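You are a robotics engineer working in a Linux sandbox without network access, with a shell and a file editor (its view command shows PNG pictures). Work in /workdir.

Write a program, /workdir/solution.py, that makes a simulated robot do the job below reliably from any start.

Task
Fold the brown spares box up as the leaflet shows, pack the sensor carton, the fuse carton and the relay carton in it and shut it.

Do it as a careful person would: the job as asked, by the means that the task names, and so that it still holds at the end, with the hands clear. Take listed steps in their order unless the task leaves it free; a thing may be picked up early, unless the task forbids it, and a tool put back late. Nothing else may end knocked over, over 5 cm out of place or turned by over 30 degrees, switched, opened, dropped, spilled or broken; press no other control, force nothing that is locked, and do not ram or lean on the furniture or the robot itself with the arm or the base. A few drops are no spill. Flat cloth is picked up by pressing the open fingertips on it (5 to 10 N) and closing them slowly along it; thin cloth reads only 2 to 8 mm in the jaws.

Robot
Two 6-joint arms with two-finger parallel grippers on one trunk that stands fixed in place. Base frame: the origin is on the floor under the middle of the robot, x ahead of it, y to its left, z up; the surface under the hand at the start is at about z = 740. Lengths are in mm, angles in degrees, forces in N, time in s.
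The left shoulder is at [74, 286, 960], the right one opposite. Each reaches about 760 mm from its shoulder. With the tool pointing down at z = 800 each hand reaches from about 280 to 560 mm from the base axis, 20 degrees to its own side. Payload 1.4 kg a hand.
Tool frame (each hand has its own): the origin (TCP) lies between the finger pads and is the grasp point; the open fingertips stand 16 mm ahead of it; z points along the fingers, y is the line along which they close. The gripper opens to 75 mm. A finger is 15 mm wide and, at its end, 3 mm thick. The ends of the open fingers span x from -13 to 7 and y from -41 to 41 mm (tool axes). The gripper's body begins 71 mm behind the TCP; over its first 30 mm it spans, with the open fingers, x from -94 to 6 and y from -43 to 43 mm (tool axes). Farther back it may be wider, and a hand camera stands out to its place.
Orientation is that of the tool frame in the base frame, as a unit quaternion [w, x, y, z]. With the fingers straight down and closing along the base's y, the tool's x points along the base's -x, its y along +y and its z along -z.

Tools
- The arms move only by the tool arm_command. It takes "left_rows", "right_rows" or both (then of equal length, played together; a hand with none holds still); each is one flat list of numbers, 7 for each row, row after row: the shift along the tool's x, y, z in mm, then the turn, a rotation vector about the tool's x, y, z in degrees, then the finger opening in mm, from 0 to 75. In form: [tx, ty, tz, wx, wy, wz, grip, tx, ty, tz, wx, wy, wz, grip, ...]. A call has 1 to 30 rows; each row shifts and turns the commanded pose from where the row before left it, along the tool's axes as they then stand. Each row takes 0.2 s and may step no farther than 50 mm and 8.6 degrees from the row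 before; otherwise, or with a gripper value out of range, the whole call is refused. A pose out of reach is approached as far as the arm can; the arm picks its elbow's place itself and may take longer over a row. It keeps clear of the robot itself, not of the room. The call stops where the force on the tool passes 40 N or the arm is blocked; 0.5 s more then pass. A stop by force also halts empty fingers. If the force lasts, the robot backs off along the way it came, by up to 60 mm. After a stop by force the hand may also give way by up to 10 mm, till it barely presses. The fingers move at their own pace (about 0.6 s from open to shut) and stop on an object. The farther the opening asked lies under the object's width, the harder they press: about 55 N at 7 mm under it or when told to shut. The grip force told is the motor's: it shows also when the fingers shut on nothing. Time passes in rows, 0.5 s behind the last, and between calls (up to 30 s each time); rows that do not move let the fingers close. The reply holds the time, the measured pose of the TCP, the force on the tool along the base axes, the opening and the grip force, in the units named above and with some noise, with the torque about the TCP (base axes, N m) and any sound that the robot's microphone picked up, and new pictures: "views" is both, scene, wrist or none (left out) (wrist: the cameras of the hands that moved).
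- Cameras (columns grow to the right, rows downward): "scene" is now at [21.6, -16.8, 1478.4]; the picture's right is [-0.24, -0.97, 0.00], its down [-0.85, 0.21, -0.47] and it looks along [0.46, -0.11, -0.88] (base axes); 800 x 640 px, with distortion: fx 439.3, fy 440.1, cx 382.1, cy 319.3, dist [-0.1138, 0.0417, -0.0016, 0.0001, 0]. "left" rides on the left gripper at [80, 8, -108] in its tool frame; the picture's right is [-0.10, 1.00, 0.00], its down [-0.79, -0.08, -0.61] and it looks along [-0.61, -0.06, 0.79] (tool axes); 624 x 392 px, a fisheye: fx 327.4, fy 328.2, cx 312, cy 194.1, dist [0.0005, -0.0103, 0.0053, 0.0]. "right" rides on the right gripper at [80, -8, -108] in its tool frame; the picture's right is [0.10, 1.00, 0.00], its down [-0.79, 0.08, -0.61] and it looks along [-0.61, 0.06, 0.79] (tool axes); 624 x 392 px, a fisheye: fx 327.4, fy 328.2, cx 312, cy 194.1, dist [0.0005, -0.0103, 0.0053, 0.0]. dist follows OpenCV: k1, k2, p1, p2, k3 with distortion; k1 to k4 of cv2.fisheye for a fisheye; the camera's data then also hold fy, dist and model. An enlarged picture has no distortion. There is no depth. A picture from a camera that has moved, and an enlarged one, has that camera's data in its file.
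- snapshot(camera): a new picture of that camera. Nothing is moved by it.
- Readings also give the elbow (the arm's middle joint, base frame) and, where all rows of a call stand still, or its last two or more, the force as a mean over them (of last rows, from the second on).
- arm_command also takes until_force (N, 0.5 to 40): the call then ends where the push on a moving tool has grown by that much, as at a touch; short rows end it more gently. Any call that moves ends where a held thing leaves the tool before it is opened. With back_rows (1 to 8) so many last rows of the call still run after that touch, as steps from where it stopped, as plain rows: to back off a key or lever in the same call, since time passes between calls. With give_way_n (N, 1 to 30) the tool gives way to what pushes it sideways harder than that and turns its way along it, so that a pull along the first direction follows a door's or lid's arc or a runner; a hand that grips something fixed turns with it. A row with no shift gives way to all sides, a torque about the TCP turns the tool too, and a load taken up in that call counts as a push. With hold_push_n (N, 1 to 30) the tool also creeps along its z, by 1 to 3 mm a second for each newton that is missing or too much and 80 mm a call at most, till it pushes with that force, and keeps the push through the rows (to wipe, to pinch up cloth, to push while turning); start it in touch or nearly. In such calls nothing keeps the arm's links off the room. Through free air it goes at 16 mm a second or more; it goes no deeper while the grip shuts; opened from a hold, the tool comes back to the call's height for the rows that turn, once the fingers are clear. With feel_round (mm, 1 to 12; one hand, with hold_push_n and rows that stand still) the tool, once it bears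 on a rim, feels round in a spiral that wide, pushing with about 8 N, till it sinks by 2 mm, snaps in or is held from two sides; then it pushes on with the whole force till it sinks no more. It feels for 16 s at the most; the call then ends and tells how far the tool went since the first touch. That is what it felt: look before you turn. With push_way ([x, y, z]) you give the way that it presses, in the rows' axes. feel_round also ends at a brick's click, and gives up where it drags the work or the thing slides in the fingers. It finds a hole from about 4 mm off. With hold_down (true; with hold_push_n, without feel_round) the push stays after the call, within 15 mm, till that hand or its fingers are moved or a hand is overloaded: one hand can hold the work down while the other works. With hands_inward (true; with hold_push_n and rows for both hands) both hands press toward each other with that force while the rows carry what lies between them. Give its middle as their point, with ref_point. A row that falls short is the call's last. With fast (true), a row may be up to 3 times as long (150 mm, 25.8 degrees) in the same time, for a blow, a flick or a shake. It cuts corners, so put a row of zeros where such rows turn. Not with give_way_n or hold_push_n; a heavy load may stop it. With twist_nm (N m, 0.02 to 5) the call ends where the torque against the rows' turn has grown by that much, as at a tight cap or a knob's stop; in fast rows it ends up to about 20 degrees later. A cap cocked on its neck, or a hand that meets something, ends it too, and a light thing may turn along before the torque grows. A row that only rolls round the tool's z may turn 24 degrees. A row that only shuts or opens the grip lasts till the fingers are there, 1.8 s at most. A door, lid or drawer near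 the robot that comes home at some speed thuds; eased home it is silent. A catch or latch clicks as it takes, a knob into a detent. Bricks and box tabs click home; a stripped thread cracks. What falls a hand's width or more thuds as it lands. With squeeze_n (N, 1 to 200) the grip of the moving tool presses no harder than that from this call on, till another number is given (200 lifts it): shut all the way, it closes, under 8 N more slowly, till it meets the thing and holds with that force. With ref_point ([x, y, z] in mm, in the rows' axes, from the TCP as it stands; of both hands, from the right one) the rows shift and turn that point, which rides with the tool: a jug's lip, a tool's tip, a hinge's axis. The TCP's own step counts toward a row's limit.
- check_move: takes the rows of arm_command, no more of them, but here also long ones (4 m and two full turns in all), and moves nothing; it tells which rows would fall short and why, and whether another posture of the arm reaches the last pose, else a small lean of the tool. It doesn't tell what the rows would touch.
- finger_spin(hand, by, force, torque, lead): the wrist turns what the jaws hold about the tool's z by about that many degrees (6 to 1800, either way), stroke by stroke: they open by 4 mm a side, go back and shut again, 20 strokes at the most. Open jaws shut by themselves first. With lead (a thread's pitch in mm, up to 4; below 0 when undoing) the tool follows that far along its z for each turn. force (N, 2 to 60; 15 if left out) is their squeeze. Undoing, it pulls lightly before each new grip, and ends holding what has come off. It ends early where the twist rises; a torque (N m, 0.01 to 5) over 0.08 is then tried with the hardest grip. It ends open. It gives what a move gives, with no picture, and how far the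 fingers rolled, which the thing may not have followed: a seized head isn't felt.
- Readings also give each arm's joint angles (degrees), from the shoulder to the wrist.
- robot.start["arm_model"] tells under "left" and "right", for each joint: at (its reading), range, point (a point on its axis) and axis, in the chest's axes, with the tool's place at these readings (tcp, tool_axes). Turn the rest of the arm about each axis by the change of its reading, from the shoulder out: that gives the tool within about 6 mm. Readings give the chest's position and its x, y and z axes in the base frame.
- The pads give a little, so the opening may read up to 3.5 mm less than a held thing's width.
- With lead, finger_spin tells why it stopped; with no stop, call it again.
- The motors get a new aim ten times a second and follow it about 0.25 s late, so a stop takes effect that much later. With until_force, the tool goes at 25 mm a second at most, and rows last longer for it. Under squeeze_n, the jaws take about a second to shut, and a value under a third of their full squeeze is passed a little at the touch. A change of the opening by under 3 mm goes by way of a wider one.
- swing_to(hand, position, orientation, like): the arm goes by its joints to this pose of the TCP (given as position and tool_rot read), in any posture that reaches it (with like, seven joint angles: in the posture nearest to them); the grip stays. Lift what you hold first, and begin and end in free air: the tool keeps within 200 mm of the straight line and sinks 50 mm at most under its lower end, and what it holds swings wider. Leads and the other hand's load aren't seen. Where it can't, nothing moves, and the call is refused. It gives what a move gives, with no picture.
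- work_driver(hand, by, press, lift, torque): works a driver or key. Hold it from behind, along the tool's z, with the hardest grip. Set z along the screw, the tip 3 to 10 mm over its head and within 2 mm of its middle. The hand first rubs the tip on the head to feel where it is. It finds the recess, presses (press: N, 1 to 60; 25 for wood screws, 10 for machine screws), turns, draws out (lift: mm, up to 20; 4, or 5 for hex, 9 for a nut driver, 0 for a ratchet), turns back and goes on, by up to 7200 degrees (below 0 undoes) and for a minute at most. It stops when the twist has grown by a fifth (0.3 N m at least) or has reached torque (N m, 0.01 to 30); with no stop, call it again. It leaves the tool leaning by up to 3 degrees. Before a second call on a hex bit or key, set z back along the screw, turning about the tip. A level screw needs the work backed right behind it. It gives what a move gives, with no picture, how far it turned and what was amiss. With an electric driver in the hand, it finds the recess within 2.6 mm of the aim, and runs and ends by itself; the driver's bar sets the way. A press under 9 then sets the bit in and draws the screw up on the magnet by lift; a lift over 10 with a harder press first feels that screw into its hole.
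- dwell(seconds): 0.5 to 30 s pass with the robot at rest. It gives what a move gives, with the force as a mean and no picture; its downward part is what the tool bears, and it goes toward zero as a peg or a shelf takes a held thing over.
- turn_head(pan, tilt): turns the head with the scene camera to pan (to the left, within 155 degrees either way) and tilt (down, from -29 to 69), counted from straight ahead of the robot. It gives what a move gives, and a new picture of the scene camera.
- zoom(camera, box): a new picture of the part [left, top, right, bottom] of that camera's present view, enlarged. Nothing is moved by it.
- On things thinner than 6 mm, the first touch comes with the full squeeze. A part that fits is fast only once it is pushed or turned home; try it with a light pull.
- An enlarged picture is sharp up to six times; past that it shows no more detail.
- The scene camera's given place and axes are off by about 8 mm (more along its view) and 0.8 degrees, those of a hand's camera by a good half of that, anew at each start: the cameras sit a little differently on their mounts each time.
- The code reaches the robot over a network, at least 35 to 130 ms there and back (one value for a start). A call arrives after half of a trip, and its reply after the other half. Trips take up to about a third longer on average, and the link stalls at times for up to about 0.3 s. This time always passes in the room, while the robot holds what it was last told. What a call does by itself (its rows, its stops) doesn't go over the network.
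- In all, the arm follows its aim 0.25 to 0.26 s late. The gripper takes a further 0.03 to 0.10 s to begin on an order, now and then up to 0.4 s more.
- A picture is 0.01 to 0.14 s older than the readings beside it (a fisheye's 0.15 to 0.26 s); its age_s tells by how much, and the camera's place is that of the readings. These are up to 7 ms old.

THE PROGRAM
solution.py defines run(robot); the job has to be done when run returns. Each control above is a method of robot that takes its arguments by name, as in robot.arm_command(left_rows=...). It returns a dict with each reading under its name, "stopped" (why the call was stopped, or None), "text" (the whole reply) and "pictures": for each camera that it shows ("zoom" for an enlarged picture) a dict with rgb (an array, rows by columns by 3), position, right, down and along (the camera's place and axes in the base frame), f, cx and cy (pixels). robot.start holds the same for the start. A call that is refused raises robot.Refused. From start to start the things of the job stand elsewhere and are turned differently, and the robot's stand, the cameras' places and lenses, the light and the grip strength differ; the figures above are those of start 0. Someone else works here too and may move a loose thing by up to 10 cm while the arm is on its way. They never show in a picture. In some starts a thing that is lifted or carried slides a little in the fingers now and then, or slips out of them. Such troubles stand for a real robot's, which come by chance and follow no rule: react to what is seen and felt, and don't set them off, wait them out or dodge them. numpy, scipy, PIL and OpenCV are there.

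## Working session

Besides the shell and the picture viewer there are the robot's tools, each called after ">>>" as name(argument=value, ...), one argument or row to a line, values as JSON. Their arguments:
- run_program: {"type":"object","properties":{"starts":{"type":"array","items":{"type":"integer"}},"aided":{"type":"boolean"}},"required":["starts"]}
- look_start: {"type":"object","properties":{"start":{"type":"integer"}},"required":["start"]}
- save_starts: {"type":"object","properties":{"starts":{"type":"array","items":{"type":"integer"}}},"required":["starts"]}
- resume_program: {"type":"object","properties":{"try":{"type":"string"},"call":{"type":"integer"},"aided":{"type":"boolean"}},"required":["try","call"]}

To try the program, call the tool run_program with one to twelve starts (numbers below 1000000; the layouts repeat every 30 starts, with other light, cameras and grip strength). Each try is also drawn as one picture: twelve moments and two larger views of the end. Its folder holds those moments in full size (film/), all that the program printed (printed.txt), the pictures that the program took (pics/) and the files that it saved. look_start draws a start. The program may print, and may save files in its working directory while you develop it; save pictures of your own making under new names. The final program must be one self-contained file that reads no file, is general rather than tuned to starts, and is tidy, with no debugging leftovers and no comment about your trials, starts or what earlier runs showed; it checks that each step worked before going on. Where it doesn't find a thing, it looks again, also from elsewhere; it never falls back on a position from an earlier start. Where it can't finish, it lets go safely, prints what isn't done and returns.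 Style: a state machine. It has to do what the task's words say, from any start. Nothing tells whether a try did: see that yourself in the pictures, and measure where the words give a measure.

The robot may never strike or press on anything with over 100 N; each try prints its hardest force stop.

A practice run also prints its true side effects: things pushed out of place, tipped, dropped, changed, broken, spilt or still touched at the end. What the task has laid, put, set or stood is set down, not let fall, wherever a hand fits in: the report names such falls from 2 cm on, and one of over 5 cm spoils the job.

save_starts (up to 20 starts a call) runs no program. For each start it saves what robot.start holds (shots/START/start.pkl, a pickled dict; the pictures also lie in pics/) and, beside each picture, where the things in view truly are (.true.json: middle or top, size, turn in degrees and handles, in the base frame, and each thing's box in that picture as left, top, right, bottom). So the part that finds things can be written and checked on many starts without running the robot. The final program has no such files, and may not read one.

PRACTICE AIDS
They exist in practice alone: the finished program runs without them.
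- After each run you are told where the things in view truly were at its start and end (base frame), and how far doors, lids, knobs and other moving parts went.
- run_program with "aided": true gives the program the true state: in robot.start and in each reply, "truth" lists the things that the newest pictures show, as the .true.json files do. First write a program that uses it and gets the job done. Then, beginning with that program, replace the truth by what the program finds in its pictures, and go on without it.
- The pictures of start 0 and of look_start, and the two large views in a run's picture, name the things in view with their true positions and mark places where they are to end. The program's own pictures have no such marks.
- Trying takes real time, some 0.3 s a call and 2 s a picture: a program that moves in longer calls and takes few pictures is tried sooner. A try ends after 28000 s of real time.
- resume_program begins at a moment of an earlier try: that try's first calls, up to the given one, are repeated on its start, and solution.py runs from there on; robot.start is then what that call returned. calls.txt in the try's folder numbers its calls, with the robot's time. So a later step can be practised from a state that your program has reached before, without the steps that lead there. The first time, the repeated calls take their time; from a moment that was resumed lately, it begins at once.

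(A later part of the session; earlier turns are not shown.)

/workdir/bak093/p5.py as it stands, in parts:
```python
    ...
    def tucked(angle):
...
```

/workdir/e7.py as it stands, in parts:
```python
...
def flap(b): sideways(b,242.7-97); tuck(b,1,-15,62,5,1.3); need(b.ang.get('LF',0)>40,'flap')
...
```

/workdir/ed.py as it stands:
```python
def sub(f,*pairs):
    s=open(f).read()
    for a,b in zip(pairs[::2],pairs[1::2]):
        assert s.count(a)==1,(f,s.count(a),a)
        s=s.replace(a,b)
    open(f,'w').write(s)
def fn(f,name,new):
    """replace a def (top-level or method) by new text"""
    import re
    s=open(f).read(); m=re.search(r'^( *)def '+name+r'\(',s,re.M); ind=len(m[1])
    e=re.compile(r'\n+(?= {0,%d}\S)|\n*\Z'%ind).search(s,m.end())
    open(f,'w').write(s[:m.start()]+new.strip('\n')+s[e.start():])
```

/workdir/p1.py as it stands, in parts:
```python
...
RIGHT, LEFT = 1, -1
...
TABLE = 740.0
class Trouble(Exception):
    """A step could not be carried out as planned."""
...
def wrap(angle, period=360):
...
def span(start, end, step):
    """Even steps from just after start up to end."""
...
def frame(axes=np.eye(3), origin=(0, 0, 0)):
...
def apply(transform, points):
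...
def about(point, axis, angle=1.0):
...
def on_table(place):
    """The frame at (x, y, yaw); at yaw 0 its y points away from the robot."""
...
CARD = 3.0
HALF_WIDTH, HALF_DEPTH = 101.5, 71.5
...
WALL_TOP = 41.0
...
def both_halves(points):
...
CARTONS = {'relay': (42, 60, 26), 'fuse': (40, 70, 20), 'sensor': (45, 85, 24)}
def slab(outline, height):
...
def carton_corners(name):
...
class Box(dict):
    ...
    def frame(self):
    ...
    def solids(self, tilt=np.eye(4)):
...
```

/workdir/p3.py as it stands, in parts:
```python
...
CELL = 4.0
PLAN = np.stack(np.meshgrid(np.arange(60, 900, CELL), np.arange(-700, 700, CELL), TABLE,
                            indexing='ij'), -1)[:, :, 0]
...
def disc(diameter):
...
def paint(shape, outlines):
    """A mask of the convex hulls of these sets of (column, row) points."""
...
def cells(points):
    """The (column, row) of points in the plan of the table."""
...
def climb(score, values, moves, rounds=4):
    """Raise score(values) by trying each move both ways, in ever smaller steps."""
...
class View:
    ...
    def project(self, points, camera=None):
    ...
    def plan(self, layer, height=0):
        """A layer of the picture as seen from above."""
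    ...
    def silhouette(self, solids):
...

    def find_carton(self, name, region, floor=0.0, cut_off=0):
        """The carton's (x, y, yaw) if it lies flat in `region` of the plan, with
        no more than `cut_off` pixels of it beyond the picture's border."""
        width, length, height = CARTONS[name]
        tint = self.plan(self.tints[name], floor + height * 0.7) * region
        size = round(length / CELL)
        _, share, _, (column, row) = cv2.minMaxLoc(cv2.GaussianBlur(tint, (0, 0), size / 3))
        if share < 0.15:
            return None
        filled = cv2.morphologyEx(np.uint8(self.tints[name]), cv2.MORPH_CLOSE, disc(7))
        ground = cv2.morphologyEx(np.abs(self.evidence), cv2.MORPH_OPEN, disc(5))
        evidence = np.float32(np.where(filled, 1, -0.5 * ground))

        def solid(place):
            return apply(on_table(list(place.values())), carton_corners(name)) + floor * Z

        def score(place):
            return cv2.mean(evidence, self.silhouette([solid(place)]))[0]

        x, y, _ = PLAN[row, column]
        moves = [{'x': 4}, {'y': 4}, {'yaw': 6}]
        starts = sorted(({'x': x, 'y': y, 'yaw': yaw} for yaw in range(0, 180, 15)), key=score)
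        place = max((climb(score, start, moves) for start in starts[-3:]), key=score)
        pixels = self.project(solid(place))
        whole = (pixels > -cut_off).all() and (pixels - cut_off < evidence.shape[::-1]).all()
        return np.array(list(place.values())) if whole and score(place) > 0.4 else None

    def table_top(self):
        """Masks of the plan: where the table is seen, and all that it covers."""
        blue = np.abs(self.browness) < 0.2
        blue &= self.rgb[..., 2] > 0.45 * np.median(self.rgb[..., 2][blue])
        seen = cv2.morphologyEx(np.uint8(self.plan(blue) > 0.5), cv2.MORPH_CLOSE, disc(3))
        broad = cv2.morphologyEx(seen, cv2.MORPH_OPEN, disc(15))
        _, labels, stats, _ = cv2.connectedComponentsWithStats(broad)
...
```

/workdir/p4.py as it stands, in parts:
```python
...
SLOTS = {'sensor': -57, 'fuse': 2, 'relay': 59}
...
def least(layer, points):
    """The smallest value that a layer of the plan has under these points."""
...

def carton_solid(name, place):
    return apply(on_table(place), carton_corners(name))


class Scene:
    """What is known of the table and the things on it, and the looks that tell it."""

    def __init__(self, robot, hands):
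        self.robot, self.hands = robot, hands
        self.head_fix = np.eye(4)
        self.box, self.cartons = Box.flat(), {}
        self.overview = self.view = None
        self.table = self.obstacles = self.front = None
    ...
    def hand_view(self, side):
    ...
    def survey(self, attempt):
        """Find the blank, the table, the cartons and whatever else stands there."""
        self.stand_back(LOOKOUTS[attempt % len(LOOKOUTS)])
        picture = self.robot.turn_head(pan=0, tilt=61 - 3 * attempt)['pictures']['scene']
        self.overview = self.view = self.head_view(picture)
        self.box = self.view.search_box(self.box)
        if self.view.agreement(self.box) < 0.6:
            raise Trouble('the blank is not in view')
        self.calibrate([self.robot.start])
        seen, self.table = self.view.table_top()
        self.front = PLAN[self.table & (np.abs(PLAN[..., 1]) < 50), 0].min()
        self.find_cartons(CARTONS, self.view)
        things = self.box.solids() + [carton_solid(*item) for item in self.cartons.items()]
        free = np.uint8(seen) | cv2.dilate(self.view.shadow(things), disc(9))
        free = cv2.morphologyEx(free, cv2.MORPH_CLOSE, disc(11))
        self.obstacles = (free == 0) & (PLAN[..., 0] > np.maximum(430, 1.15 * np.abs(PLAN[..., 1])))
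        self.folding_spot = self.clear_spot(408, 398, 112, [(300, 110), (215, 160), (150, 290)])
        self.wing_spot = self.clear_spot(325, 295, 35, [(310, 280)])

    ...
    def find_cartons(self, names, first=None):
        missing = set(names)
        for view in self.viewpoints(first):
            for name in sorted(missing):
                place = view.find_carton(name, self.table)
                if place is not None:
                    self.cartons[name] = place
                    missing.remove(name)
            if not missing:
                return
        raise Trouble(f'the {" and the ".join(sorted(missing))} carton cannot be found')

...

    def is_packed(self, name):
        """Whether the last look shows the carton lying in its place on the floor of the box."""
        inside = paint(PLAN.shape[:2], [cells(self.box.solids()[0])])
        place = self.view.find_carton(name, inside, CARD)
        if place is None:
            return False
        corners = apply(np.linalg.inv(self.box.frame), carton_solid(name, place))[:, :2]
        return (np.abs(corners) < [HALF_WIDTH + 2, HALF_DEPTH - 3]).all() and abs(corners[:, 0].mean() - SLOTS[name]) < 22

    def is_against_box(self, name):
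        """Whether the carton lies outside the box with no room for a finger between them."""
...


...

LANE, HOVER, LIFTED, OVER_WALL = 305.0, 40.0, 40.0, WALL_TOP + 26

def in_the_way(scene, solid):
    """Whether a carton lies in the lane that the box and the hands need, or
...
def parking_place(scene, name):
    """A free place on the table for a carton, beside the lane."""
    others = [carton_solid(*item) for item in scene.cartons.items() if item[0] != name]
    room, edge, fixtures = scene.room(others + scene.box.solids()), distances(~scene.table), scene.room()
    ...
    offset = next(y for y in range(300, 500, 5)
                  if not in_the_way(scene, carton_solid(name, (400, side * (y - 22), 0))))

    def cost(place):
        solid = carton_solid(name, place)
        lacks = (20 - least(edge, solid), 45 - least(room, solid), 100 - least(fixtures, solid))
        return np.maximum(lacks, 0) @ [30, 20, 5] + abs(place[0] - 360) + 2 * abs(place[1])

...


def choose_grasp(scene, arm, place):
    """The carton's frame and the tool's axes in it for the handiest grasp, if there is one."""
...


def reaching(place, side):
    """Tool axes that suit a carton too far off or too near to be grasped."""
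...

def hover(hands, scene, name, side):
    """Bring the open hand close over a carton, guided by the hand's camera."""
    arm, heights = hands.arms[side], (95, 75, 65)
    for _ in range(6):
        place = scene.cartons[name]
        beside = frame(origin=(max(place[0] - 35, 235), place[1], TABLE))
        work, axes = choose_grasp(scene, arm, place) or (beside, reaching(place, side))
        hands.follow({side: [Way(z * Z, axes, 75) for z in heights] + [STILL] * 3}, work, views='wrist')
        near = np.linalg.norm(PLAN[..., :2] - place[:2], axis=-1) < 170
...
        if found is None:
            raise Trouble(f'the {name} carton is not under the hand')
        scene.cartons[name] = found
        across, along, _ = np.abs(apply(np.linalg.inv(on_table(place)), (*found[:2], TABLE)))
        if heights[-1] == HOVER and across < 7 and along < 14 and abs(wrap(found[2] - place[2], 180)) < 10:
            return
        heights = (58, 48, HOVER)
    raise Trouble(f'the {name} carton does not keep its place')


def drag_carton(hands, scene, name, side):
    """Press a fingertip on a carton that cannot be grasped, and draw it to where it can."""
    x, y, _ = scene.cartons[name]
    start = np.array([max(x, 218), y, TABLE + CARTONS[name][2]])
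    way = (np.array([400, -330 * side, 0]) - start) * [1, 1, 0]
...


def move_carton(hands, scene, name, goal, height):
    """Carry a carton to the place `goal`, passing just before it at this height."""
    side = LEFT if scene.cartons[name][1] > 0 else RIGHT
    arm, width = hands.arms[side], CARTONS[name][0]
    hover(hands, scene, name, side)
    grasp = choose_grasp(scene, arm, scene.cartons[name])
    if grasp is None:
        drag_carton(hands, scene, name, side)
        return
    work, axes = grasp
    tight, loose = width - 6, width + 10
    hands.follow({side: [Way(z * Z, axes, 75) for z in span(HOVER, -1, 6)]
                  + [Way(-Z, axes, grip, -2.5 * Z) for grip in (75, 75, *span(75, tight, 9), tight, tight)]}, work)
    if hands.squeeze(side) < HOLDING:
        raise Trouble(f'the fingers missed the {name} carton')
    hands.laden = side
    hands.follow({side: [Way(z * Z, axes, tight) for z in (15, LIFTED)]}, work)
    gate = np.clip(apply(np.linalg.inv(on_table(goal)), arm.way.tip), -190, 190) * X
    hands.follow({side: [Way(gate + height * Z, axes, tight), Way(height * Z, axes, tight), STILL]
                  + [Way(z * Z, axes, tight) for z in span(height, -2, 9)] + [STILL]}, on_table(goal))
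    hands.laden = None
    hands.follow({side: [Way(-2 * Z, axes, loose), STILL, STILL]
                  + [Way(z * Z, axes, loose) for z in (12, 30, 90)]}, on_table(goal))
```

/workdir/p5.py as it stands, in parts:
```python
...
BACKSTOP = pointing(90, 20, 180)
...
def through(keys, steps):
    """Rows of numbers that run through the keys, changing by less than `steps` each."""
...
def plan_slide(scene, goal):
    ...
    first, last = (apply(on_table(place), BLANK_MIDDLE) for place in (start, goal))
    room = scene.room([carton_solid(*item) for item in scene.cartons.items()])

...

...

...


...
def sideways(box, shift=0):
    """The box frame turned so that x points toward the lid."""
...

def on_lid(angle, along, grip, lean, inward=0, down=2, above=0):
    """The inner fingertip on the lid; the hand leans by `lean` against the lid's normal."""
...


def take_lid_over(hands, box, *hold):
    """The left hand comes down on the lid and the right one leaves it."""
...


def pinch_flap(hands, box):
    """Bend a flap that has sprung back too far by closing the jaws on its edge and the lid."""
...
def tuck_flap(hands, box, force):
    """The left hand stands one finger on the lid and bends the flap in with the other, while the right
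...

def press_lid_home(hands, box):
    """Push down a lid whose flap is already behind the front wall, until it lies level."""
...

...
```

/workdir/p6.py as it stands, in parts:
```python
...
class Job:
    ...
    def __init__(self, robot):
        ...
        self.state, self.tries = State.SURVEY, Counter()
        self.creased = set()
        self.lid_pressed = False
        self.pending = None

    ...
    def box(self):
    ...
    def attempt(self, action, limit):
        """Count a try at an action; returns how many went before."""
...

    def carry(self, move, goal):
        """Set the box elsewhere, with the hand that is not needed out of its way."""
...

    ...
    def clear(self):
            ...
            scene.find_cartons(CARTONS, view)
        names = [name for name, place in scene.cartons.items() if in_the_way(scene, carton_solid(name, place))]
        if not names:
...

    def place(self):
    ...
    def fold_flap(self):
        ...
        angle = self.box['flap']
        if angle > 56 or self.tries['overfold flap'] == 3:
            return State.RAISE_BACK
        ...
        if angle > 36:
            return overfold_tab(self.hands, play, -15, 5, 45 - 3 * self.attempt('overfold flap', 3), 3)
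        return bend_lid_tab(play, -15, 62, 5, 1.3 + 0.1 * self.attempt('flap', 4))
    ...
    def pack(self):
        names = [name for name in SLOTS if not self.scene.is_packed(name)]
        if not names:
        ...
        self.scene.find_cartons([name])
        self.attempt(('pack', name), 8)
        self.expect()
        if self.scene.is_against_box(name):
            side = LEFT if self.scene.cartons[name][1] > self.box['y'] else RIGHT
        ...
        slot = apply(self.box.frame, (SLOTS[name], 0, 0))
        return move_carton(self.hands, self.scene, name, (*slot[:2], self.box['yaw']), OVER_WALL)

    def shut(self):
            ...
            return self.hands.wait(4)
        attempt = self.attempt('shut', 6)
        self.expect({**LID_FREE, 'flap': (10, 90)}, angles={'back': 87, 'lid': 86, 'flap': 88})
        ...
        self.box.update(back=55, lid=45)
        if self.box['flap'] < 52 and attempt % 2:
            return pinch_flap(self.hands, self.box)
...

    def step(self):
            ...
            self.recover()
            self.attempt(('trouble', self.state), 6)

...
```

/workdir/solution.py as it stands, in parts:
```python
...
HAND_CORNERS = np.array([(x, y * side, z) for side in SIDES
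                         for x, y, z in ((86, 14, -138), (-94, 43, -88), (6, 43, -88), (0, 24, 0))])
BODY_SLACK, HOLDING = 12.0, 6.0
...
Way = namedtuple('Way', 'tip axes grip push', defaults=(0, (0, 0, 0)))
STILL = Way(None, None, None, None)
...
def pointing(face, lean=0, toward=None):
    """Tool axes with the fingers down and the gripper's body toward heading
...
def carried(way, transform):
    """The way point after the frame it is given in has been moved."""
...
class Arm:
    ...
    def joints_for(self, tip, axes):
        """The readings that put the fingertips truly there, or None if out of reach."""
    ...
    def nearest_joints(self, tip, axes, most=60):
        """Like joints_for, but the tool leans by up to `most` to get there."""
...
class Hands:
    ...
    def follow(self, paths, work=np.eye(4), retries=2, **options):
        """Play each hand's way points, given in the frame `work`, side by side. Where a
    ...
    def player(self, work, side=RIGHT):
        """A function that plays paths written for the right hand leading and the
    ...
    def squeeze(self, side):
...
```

```bash
cd /workdir && cat > /tmp/e.py <<'E'
from ed import *
import re
# --- lid
s=open('p5.py').read(); a=s.index('def take_lid_over'); b=s.index('def press_lid_home')
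s=s[:a]+'''# Keys of on_lid. To tuck, the outer finger bends the flap in; then the hand bears down and eases
# its jaws, so that the flap slides off the pad behind the wall. To pinch, the jaws close on the
# lid and the edge of a flap that has sprung back too far to be tucked.
TUCK = ((159, 112, 42, 24, 0, 2), (159, 106, 42, 24, 1, 2), (160, 92, 42, 27, 15, 4),
        (165, 92, 42, 27, 15, 4), (177, 92, 42, 7, 15, 10), (177, 92, 48, 5, 9, 9),
        (177, 92, 54, 2, 2, 6), (177, 92, 64, 1, 0, 3))
PINCH = ((157, 102, 75, 32, 0, 2), (157, 85, 67, 31, 3, 2), (157, 85, 52, 47, 3, 2), (157, 85, 42, 60, 3, 2),
         *[(157, 85, 38, 64, 3, 2)] * 5, (157, 88, 55, 46, 1, 2), (157, 90, 75, 32, 0, 2), (158, 92, 75, 14, 0, 2))


def steer_flap(hands, box, keys):
    """The left hand takes the lid over from the right one, which then backs the box, and works the flap."""
    play, stop = hands.player(sideways(box)), np.array([70, -6, 0])
    play(helper=[Way((-82, 0, 2), None), Way((-125, 0, 40), None), Way((-120, 0, 135), pointing(90, 10, 0))]
         + [on_lid(*keys[0], above) for above in span(60, 0, 7)])
    play([Way((45, 0, 85), None), Way(stop + (70, 0, 70), BACKSTOP)])
    play([Way(stop + (x, 0, z), BACKSTOP) for x, z in ((50, 40), (26, 10), (16, 6), (8, 5), (0, 4), (0, 0))]
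         + [Way(stop, BACKSTOP, 0, -push * Z) for push in (4, 21)])
    rows = through(keys, [1.5, 3, 4, 4, 1.5, 1.5])
    play([Way(stop, BACKSTOP, 0, (-0.5 * row[4], 0, -21)) for row in rows], [on_lid(*row) for row in rows])
    play([Way(stop + (x, 0, z), BACKSTOP) for x, z in ((0, 0), (8, 4), (50, 60))])
    play(helper=[on_lid(*keys[-1][:4], 0, 0, above) for above in (0, 10, 30, 60)]
         + [Way((-70, 0, 195), pointing(90, 10, 0), None)])


'''+s[b:]; open('p5.py','w').write(s)
sub('p5.py','def on_lid(angle, along, grip, lean, inward=0, down=2, above=0):','def on_lid(angle, along, grip, lean, inward, down, above=0):')
sub('p6.py','''        if self.box['flap'] < 52 and attempt % 2:
            return pinch_flap(self.hands, self.box)
        return tuck_flap(self.hands, self.box, 15 + attempt % 3)''','''        return steer_flap(self.hands, self.box, PINCH if attempt % 2 and self.box['flap'] < 62 else TUCK)''',
"self.attempt('shut', 6)","self.attempt('shut', 9)",
"if angle > 56 or","if angle > 59 or","45 - 3 * self.attempt('overfold flap', 3)","43 - 3 * self.attempt('overfold flap', 3)")
# --- cartons
fn('p1.py','carton_corners','''def carton_solid(carton):
    """The corners of a carton given as (x, y, yaw, width, length, height)."""
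    width, length, height = carton[3:]
    return apply(on_table(carton), slab(both_halves([(width / 2, -length / 2), (width / 2, length / 2)]), height))
''')
fn('p3.py','find_carton','''    def find_carton(self, name, region, floor=0.0, cut_off=0):
        """The carton as it lies in `region` of the plan: flat, on its side or on its end.
        No more than `cut_off` pixels of it may be beyond the picture's border."""
        width, length, height = CARTONS[name]
        tint = self.plan(self.tints[name], floor + height * 0.7) * region
        _, share, _, (column, row) = cv2.minMaxLoc(cv2.GaussianBlur(tint, (0, 0), length / CELL / 3))
        if share < 0.15:
            return None
        filled = cv2.morphologyEx(np.uint8(self.tints[name]), cv2.MORPH_CLOSE, disc(7))
        ground = cv2.morphologyEx(np.abs(self.evidence), cv2.MORPH_OPEN, disc(5))
        evidence = np.float32(np.where(filled, 1, -0.5 * ground))

        def cover(carton):
            """How well the carton's colour fills its silhouette, and how large that is."""
            mask = self.silhouette([carton_solid(carton) + floor * Z])
            return cv2.mean(evidence, mask)[0], cv2.countNonZero(mask)

        def fit(*size):
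            def score(place):
                return cover((*place.values(), *size))[0]

            x, y, _ = PLAN[row, column]
            starts = sorted(({'x': x, 'y': y, 'yaw': yaw} for yaw in range(0, 180, 15)), key=score)
            places = [climb(score, start, [{'x': 4}, {'y': 4}, {'yaw': 6}]) for start in starts[-3:]]
            return np.array([*max(places, key=score).values(), *size])

        flat = fit(width, length, height)
        tipped = max(fit(height, length, width), fit(height, width, length), key=lambda c: np.prod(cover(c)))
        carton = tipped if np.prod(cover(tipped)) > 1.05 * np.prod(cover(flat)) else flat
        pixels = self.project(carton_solid(carton) + floor * Z)
        whole = (pixels > -cut_off).all() and (pixels - cut_off < evidence.shape[::-1]).all()
        return carton if whole and cover(carton)[0] > 0.4 else None
''')
s=open('p4.py').read()
s=s.replace('''def carton_solid(name, place):
    return apply(on_table(place), carton_corners(name))


''','')
open('p4.py','w').write(s)
sub('p4.py','[carton_solid(*item) for item in self.cartons.items()]','list(map(carton_solid, self.cartons.values()))',
'''                place = view.find_carton(name, self.table)
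                if place is not None:
                    self.cartons[name] = place''','''                carton = view.find_carton(name, self.table)
                if carton is not None:
                    self.cartons[name] = carton''',
'[carton_solid(*item) for item in scene.cartons.items() if item[0] != name]','[carton_solid(scene.cartons[other]) for other in CARTONS if other != name]',
'carton_solid(name, (400, side * (y - 22), 0))','carton_solid((400, side * (y - 22), 0, *CARTONS[name]))',
'        solid = carton_solid(name, place)\n','        solid = carton_solid((*place, *CARTONS[name]))\n')
sub('p5.py','[carton_solid(*item) for item in scene.cartons.items()]','map(carton_solid, scene.cartons.values())')
sub('p6.py','for name, place in scene.cartons.items() if in_the_way(scene, carton_solid(name, place))','for name, carton in scene.cartons.items() if in_the_way(scene, carton_solid(carton))',
'if self.scene.is_against_box(name):','if -10 < self.scene.gap_to_box(name) < 50:',
'''        names = [name for name in SLOTS if not self.scene.is_packed(name)]''','''        names = [name for name in SLOTS if not self.is_packed(name)]''',
'''        return move_carton(self.hands, self.scene, name, (*slot[:2], self.box['yaw']), OVER_WALL)''',
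'''        self.set_down.discard(name)
        if move_carton(self.hands, self.scene, name, (*slot[:2], self.box['yaw']), OVER_WALL):
            self.set_down.add(name)
        return None''',
'        self.creased = set()\n','        self.creased, self.set_down = set(), set()\n',
'''    def carry(self, move, goal):''','''    def is_packed(self, name):
        """A carton that has slipped on its way is taken up again, as long as that may still succeed."""
        return (name in self.set_down or self.tries['pack', name] > 5) and self.scene.is_in_slot(name)

    def carry(self, move, goal):''',
"self.attempt(('pack', name), 8)","self.attempt(('pack', name), 9)",
"self.attempt(('trouble', self.state), 6)","self.attempt(('trouble', self.state), 8)")
fn('p4.py','is_packed','''    def is_in_slot(self, name):
        """Whether the last look shows the carton lying flat in its place in the box."""
        inside = paint(PLAN.shape[:2], [cells(self.box.solids()[0])])
        carton = self.view.find_carton(name, inside, CARD)
        if carton is None or grasp_height(carton):
            return False
        corners = apply(np.linalg.inv(self.box.frame), carton_solid(carton))[:, :2]
        within = (np.abs(corners) < [HALF_WIDTH + 2, HALF_DEPTH - 3]).all()
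        return within and abs(corners[:, 0].mean() - SLOTS[name]) < 22
''')
fn('p4.py','is_against_box','''    def gap_to_box(self, name):
        """How far the middle of a carton lies outside the box's walls, once these stand."""
        x, y, _ = np.abs(apply(np.linalg.inv(self.box.frame), (*self.cartons[name][:2], TABLE)))
        return max(x - HALF_WIDTH, y - HALF_DEPTH) if self.box['front'] > 80 else np.inf
''')
sub('p4.py','''class Scene:''','''def grasp_height(carton):
    """How high the fingertips take a carton: zero unless it has tipped on its side or end."""
    return max(0, carton[5] - 26)


class Scene:''')
fn('p4.py','choose_grasp','''def choose_grasp(scene, arm, carton):
    """The frame of the handiest grasp and the tool's axes in it, if there is one."""
    room, options = scene.room(), []
    for yaw in (carton[2], carton[2] + 180):
        work = on_table((*carton[:2], yaw)) @ frame(origin=grasp_height(carton) * Z)
        for lean in range(-25, 31, 5):
            tip, axes, *_ = carried(Way(5 * Z, pointing(90, lean)), work)
            if all(arm.nearest_joints(tip - margin * X, axes, 4) is not None for margin in (0, 2 * BODY_SLACK)):
                crowding = max(0, 30 - least(room, apply(frame(axes, tip), HAND_CORNERS)))
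                outward = abs(wrap(yaw + 20 * np.sign(arm.shoulder[1])))
                askew = arm.joints_for(tip, axes) is None
                options.append((abs(lean - 10) + outward / 4 + crowding + 12 * askew, work, pointing(90, lean)))
    return min(options, key=lambda option: option[0])[1:] if options else None
''')
fn('p4.py','hover','''def hover(hands, scene, name, side):
    """Bring the open hand close over a carton, guided by the hand's camera."""
    arm, heights = hands.arms[side], (95, 75, 65)
    for look in range(6):
        carton = scene.cartons[name]
        beside = frame(origin=(max(carton[0] - 35, 235), carton[1], TABLE))
        work, axes = choose_grasp(scene, arm, carton) or (beside, reaching(carton, side))
        lowest = WALL_TOP + 10 if scene.gap_to_box(name) < 0 else 0
        hands.follow({side: [Way(max(z, lowest) * Z, axes, 75) for z in heights] + [STILL] * 3}, work, views='wrist')
        near = np.linalg.norm(PLAN[..., :2] - carton[:2], axis=-1) < 170
        found = scene.hand_view(side).find_carton(name, near & scene.table, cut_off=60)
        if found is None:
            raise Trouble(f'the {name} carton is not under the hand')
        scene.cartons[name] = found
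        across, along, _ = np.abs(apply(np.linalg.inv(on_table(carton)), (*found[:2], TABLE)))
        if look and across < 7 and along < 14 and abs(wrap(found[2] - carton[2], 180)) < 10 and found[5] == carton[5]:
            return
        heights = (58, 48, HOVER)
    raise Trouble(f'the {name} carton does not keep its place')
''')
sub('p4.py','''    x, y, _ = scene.cartons[name]
    start = np.array([max(x, 218), y, TABLE + CARTONS[name][2]])''','''    x, y, *_, height = scene.cartons[name]
    start = np.array([max(x, 218), y, TABLE + height])''')
fn('p4.py','move_carton','''def move_carton(hands, scene, name, goal, height):
    """Carry a carton to the place `goal`, passing just before it at this height; returns whether it was
    set down there. One out of reach is drawn nearer instead, and a tipped one is laid flat on the table."""
    side = LEFT if scene.cartons[name][1] > 0 else RIGHT
    hover(hands, scene, name, side)
    arm, carton, boxed = hands.arms[side], scene.cartons[name], scene.gap_to_box(name) < 0
    grasp = choose_grasp(scene, arm, carton)
    if grasp is None:
        drag_carton(hands, scene, name, side)
        return False
    (work, axes), width, tipped = grasp, carton[3], grasp_height(carton) > 0
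    tight, loose, wide = width - 6, width + 10, width + (18 if boxed else 35)
    hands.follow({side: [Way(z * Z, axes, wide) for z in span(HOVER + 15 * boxed, -1, 6)]
                  + [Way(-Z, axes, grip, -2.5 * Z) for grip in (wide, wide, *span(wide, tight, 9), tight, tight)]}, work)
    if hands.squeeze(side) < HOLDING:
        raise Trouble(f'the fingers missed the {name} carton')
    hands.laden = side
    hands.follow({side: [Way(z * Z, axes, tight) for z in (15, height if boxed else LIFTED)]}, work)
    work = on_table(parking_place(scene, name) if tipped else goal)
    upright = frame(origin=grasp_height(carton) * Z)
    resting = about(-side * width / 2 * X, Y, -side * TOPPLE * tipped) @ upright

    def held(pose, shift, grip=tight):
        return carried(Way(0 * Z, axes, grip), frame(origin=shift) @ pose)

    gate = np.clip(apply(np.linalg.inv(work), arm.way.tip), -190, 190) * X
    hands.follow({side: [held(upright, gate + height * Z), held(upright, height * Z), STILL]
                  + [held(resting, z * Z) for z in span(height, -2, 9)] + [STILL]}, work)
    hands.laden, seated = None, hands.height(side) < CARD + 8
    hands.follow({side: [held(resting, z * resting[:3, 2], loose) for z in (-2, -2, -2, 12, 30, 90)]}, work)
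    return seated and not tipped
''')
sub('p4.py','LANE, HOVER, LIFTED, OVER_WALL = 305.0, 40.0, 40.0, WALL_TOP + 26','LANE, HOVER, LIFTED, OVER_WALL, TOPPLE = 305.0, 40.0, 40.0, WALL_TOP + 24, 50.0')
E
PYTHONPATH=. python /tmp/e.py && ./mk.sh dev && python -m py_compile solution.py; grep -n "carton_corners\|carton_solid(name" p?.py; cat runs/096_start58/pics/$(ls runs/096_start58/pics | grep right.json | tail -1) | cut -c1-600; grep -h "passed its limit" runs/096_start*/log.txt | sed -E 's/ [sfr]\[[0-9]+, [^]]*\]//g; s/: the force.*one//' | cut -c1-170
```

```text
{"position": [261.0, -363.9, 883.3], "right": [-0.122, 0.991, -0.0544], "down": [0.605, 0.1177, 0.7875], "along": [0.7868, 0.0631, -0.614], "f": 327.4, "cx": 312.0, "cy": 194.1, "fy": 328.2, "dist": [0.0005, -0.0103, 0.0053, 0.0], "model": "fisheye", "age_s": 0.163}
  .276 arm_ t839 r[11 93 0] e[ 5 23 0] F[ 1 -1 2] a-15 g0/0 l[ 5 -17 76] e[ 5 18 15] F[ 0 -1 1] a8 g43/1 !stopped in row 15 (right hand) L=81 LF=55 box[395 -40 -89] tilt0
  .36 arm_ t102 r[138 37 4] e[ 71 2 -147] F[ 0 -1 1] g0/0 l[-120 34 3] e[ 0 -1 0] F[-3 -1 4] g0/40 !stopped in row 11 (right hand) RS=15 box[414  -4   0] tilt0
  .42 arm_ t118 r[136 11 4] e[ 22 1 -24] F[0 1 0] g0/0 l[-15 10 4] e[0 0 1] F[-1 -1 5] g0/47 !stopped in row 9 (right hand) box[415   8   0] tilt0
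  .51 arm_ t149 r[20 10 4] e[5 0 1] F[0 0 5] g0/0 l[-134 13 4] e[-20 3 -23] F[-1 -1 1] g0/0 !stopped in row 10 (left hand) LS=16 box[415   6   0] tilt0
  .52 arm_ t140 r[138 12 4] e[ 23 2 -24] F[-1 0 -2] g0/0 l[-14 7 3] e[ 1 -3 0] F[0 1 3] g0/44 !stopped in row 9 (right hand) 
  .101 arm_ t328 r[ 39 -52 5] e[ 4 15 -9] F[1 0 0] g27/4 l[-34 13 3] e[1 1 0] F[-1 0 3] g0/44 !stopped in row 14 (right hand) LS=92 RFE=91 FW=89 LFE=91 WT=98 IW=55 box[41
```

```bash
cd /workdir && ls && cat dev.py && cat mk.sh && wc -l p?.py
```

```text
__pycache__
bak
bak093
bak096
cam.py
cfg.json
ck.sh
d.sh
dev.py
dry.py
dry2.py
e1.py
e10.py
e2.py
e3.py
e4.py
e5.py
e6.py
e7.py
e7_066.py
e8.py
e9.py
ed.py
final.py
geo.py
kin.py
kin2.py
l.sh
lay.py
lg.py
lib0.py
lib1.py
lib2.py
m.sh
mk.sh
mont.py
p1.py
p2.py
p3.py
p4.py
p5.py
p6.py
pics
rect.py
resume.txt
runs
shots
solution.py
start0
stop.txt
summ.py
t.py
tb.py
tc.py
tf.py
tg.py
tu.py
tv.py
v0.py
v1.py
v2.py
v3.py
v4.py
v5.py
v6.py


# ---- development harness (not part of the final program)
import pickle as _pk, os as _os, json as _js, traceback as _tb
np.set_printoptions(precision=1,suppress=True,linewidth=200)
_KEYS={'FW':'front','WT':'top','IW':'inner','BW':'back','L':'lid','LF':'flap'}
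for _n,_s in(('R',1),('L',-1)): _KEYS.update({_n+'S':('side',_s),_n+'FE':('ear',_s,-1),_n+'BE':('ear',_s,1),_n+'LW':('wing',_s)})
_CFG=_js.load(open('/workdir/cfg.json'))
def _log(*a): print(*a,file=open('log.txt','a'))
class _Spy:
    def __init__(s,r): s.r=r; s.start=r.start; s.Refused=r.Refused; s.n=0; s.ang={}; s.said={}; s.place=None; s.t=r.start.get('t',0); s.cart={}; s.job=None; s.see(r.start)
    def see(s,r):
        for t in r.get('truth') or []:
            n=t['name'].replace('brown spares box','').strip()
            if n=='': s.place=np.array([*t['centre'][:2],wrap(t['yaw']+90)]); s.tilt=t['tilt']
            elif 'now' in t: s.ang[''.join(w[0] for w in n.split()).upper()]=t['now']
            elif 'carton' in n: s.cart[n[0]]=[int(x) for x in(*t['centre'],wrap(t['yaw']+90,180),t['tilt'])]
    def news(s):
        o=[f'{k}={v:.0f}' for k,v in s.ang.items() if abs(v-s.said.get(k,0))>1.9]+[f'{k}{v}' for k,v in s.cart.items() if v!=s.said.get(k)]
        s.said.update({k:v for k,v in s.ang.items() if abs(v-s.said.get(k,0))>1.9}); s.said.update(s.cart)
        if s.place is not None and str((s.place,s.tilt))!=s.said.get('p'): s.said['p']=str((s.place,s.tilt)); o.append(f'box{s.place.astype(int)} tilt{s.tilt}')
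        return ' '.join(o)
    def __getattr__(s,name):
        def call(**k):
            if name=='arm_command' and s.job and s.job.state.name in _CFG.get('watch',{}) and 'views' not in k: k['views']=_CFG['watch'][s.job.state.name]
            s.n+=1; r=getattr(s.r,name)(**k); s.t=r.get('t',s.t); s.see(r); o=''
            if name=='arm_command' and s.job:
                B=np.linalg.inv(s.job.box.frame)
                for a in s.job.hands.arms.values():
                    if a.name+'_rows' in k:
                        p=a.true_pose(r)[:3,3]; o+=f" {a.name[0]}{apply(B,p).round().astype(int)} e{(B[:3,:3]@(p-a.way.tip)).round().astype(int)} F{(B[:3,:3]@r[a.name+'_force']).round().astype(int)} {'a%.0f '%np.degrees(np.arcsin((B@a.true_pose(r))[1,2])) if s.job.state.name=='SHUT' else ''}g{r[a.name+'_grip_width']:.0f}/{r[a.name+'_gripper_force']:.0f}"
                o+=''.join(' !'+l[:200] for l in r['text'].split('\n') if l and not l.startswith(('t:','left_','right_','chest','head','stops so','left joints','right joints')))
            _log(f'  .{s.n} {name[:4]} t{s.t:.0f}',' '.join(o.split()),s.news()); return r
        return call
def run(robot):
    spy=_Spy(robot)
    if robot.start.get('t',1)>0:
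        spy.n,start,d=_pk.load(open(_CFG['resume'],'rb')); spy.start=start; job=Job(spy)
        job.state=State[d['state']]; job.tries=Counter({(k[0],State[k[1][6:]]) if isinstance(k,tuple) and str(k[1]).startswith('State.') else k:v for k,v in d['tries'].items()})
        vars(job).update(d['job']); job.pending=d['pending'] and (d['pending'][0],d['pending'][1] and Box(d['pending'][1]))
        vars(job.hands).update(d['hands']); vars(job.scene).update(d['scene']); job.scene.box=Box(d['box'])
        for k,v in d['views'].items(): setattr(job.scene,k,View(*v))
        for k,a in job.hands.arms.items(): vars(a).update(d['arms'][k]); a.way=Way(*a.way)
        exec(_CFG.get('patch',''))
    else: job=Job(spy)
    spy.job=job; step=job.step; measure=job.scene.measure; attempt=job.attempt; cal=job.scene.calibrate; recover=job.recover
    def _measure(guesses,hinges):
        ok=measure(guesses,hinges); b=job.box
        _log(' look',ok,f'{job.scene.view.agreement(b):.2f}',b.place.round(),'' if spy.place is None else (b.place-spy.place).round(),*[f'{k}={b[v]:.0f}/{spy.ang.get(k,-1):.0f}' for k,v in _KEYS.items() if v in (hinges or {})])
        _pk.dump(([dict(g) for g in guesses],hinges,job.scene.view.camera,dict(b),spy.ang,spy.place),open(f'look_{spy.n:03d}.pkl','wb')); return ok
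    def _attempt(a,l): _log('==',job.state.name,a,job.tries[a],f't{spy.t:.0f} ck{spy.ck}'); return attempt(a,l)
    def _cal(r):
        m=cal(r); _log(' cal',m,*[(a.joint_error,a.base_error) for a in job.hands.arms.values()]); return m
    def _recover(): _log('!! TROUBLE',_tb.format_exc().strip().split('\n')[-1][:250]); return recover()
    def _step():
        sc=job.scene; spy.ck=spy.n
        if sc.overview and _CFG.get('ck',1):
            d=dict(state=job.state.name,tries={(k[0],str(k[1])) if isinstance(k,tuple) and isinstance(k[1],State) else k:v for k,v in job.tries.items()},
              job={k:v for k,v in vars(job).items() if k not in('hands','scene','state','tries','pending') and not callable(v)},pending=job.pending and (job.pending[0],job.pending[1] and dict(job.pending[1])),
              hands={k:({a:b for a,b in v.items() if a!='pictures'} if k=='reply' else v) for k,v in vars(job.hands).items() if k not in('robot','arms')},box=dict(sc.box),
              scene={k:v for k,v in vars(sc).items() if k not in('robot','hands','box','overview','view') and not callable(v)},views={k:({**getattr(sc,k).lens,'rgb':np.uint8(getattr(sc,k).lens['rgb'])},getattr(sc,k).camera) for k in('overview','view')},
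              arms={k:{**vars(a),'way':tuple(a.way)} for k,a in job.hands.arms.items()})
            st={**spy.start,'pictures':{k:v for k,v in spy.start['pictures'].items() if k!='scene'}}
            if not _os.path.exists(f'ck_{spy.n}.pkl'): _pk.dump((spy.n,st,d),open(f'ck_{spy.n}.pkl','wb'))
        if job.state.name in _CFG.get('stop',[]) or spy.t>_CFG.get('tmax',1e9): raise GiveUp
        step()
    job.step=_step; job.scene.measure=_measure; job.attempt=_attempt; job.scene.calibrate=_cal; job.recover=_recover
    job.run()
    print(job.state.name,f't{spy.t:.0f}',{str(k).replace("'",''):v for k,v in job.tries.items() if v>1})
#!/bin/sh
# ./mk.sh -> final solution.py ; ./mk.sh dev -> with harness
cd /workdir; python - "$1" <<'PY'
import sys
s='\n\n\n'.join(open(f'p{i}.py').read().strip('\n') for i in range(1,7))+'\n'
open('final.py','w').write(s)
open('solution.py','w').write(s+(open('dev.py').read() if sys.argv[1]=='dev' else ''))
PY
  190 p1.py
  320 p2.py
  344 p3.py
  294 p4.py
  427 p5.py
  307 p6.py
 1882 total
```

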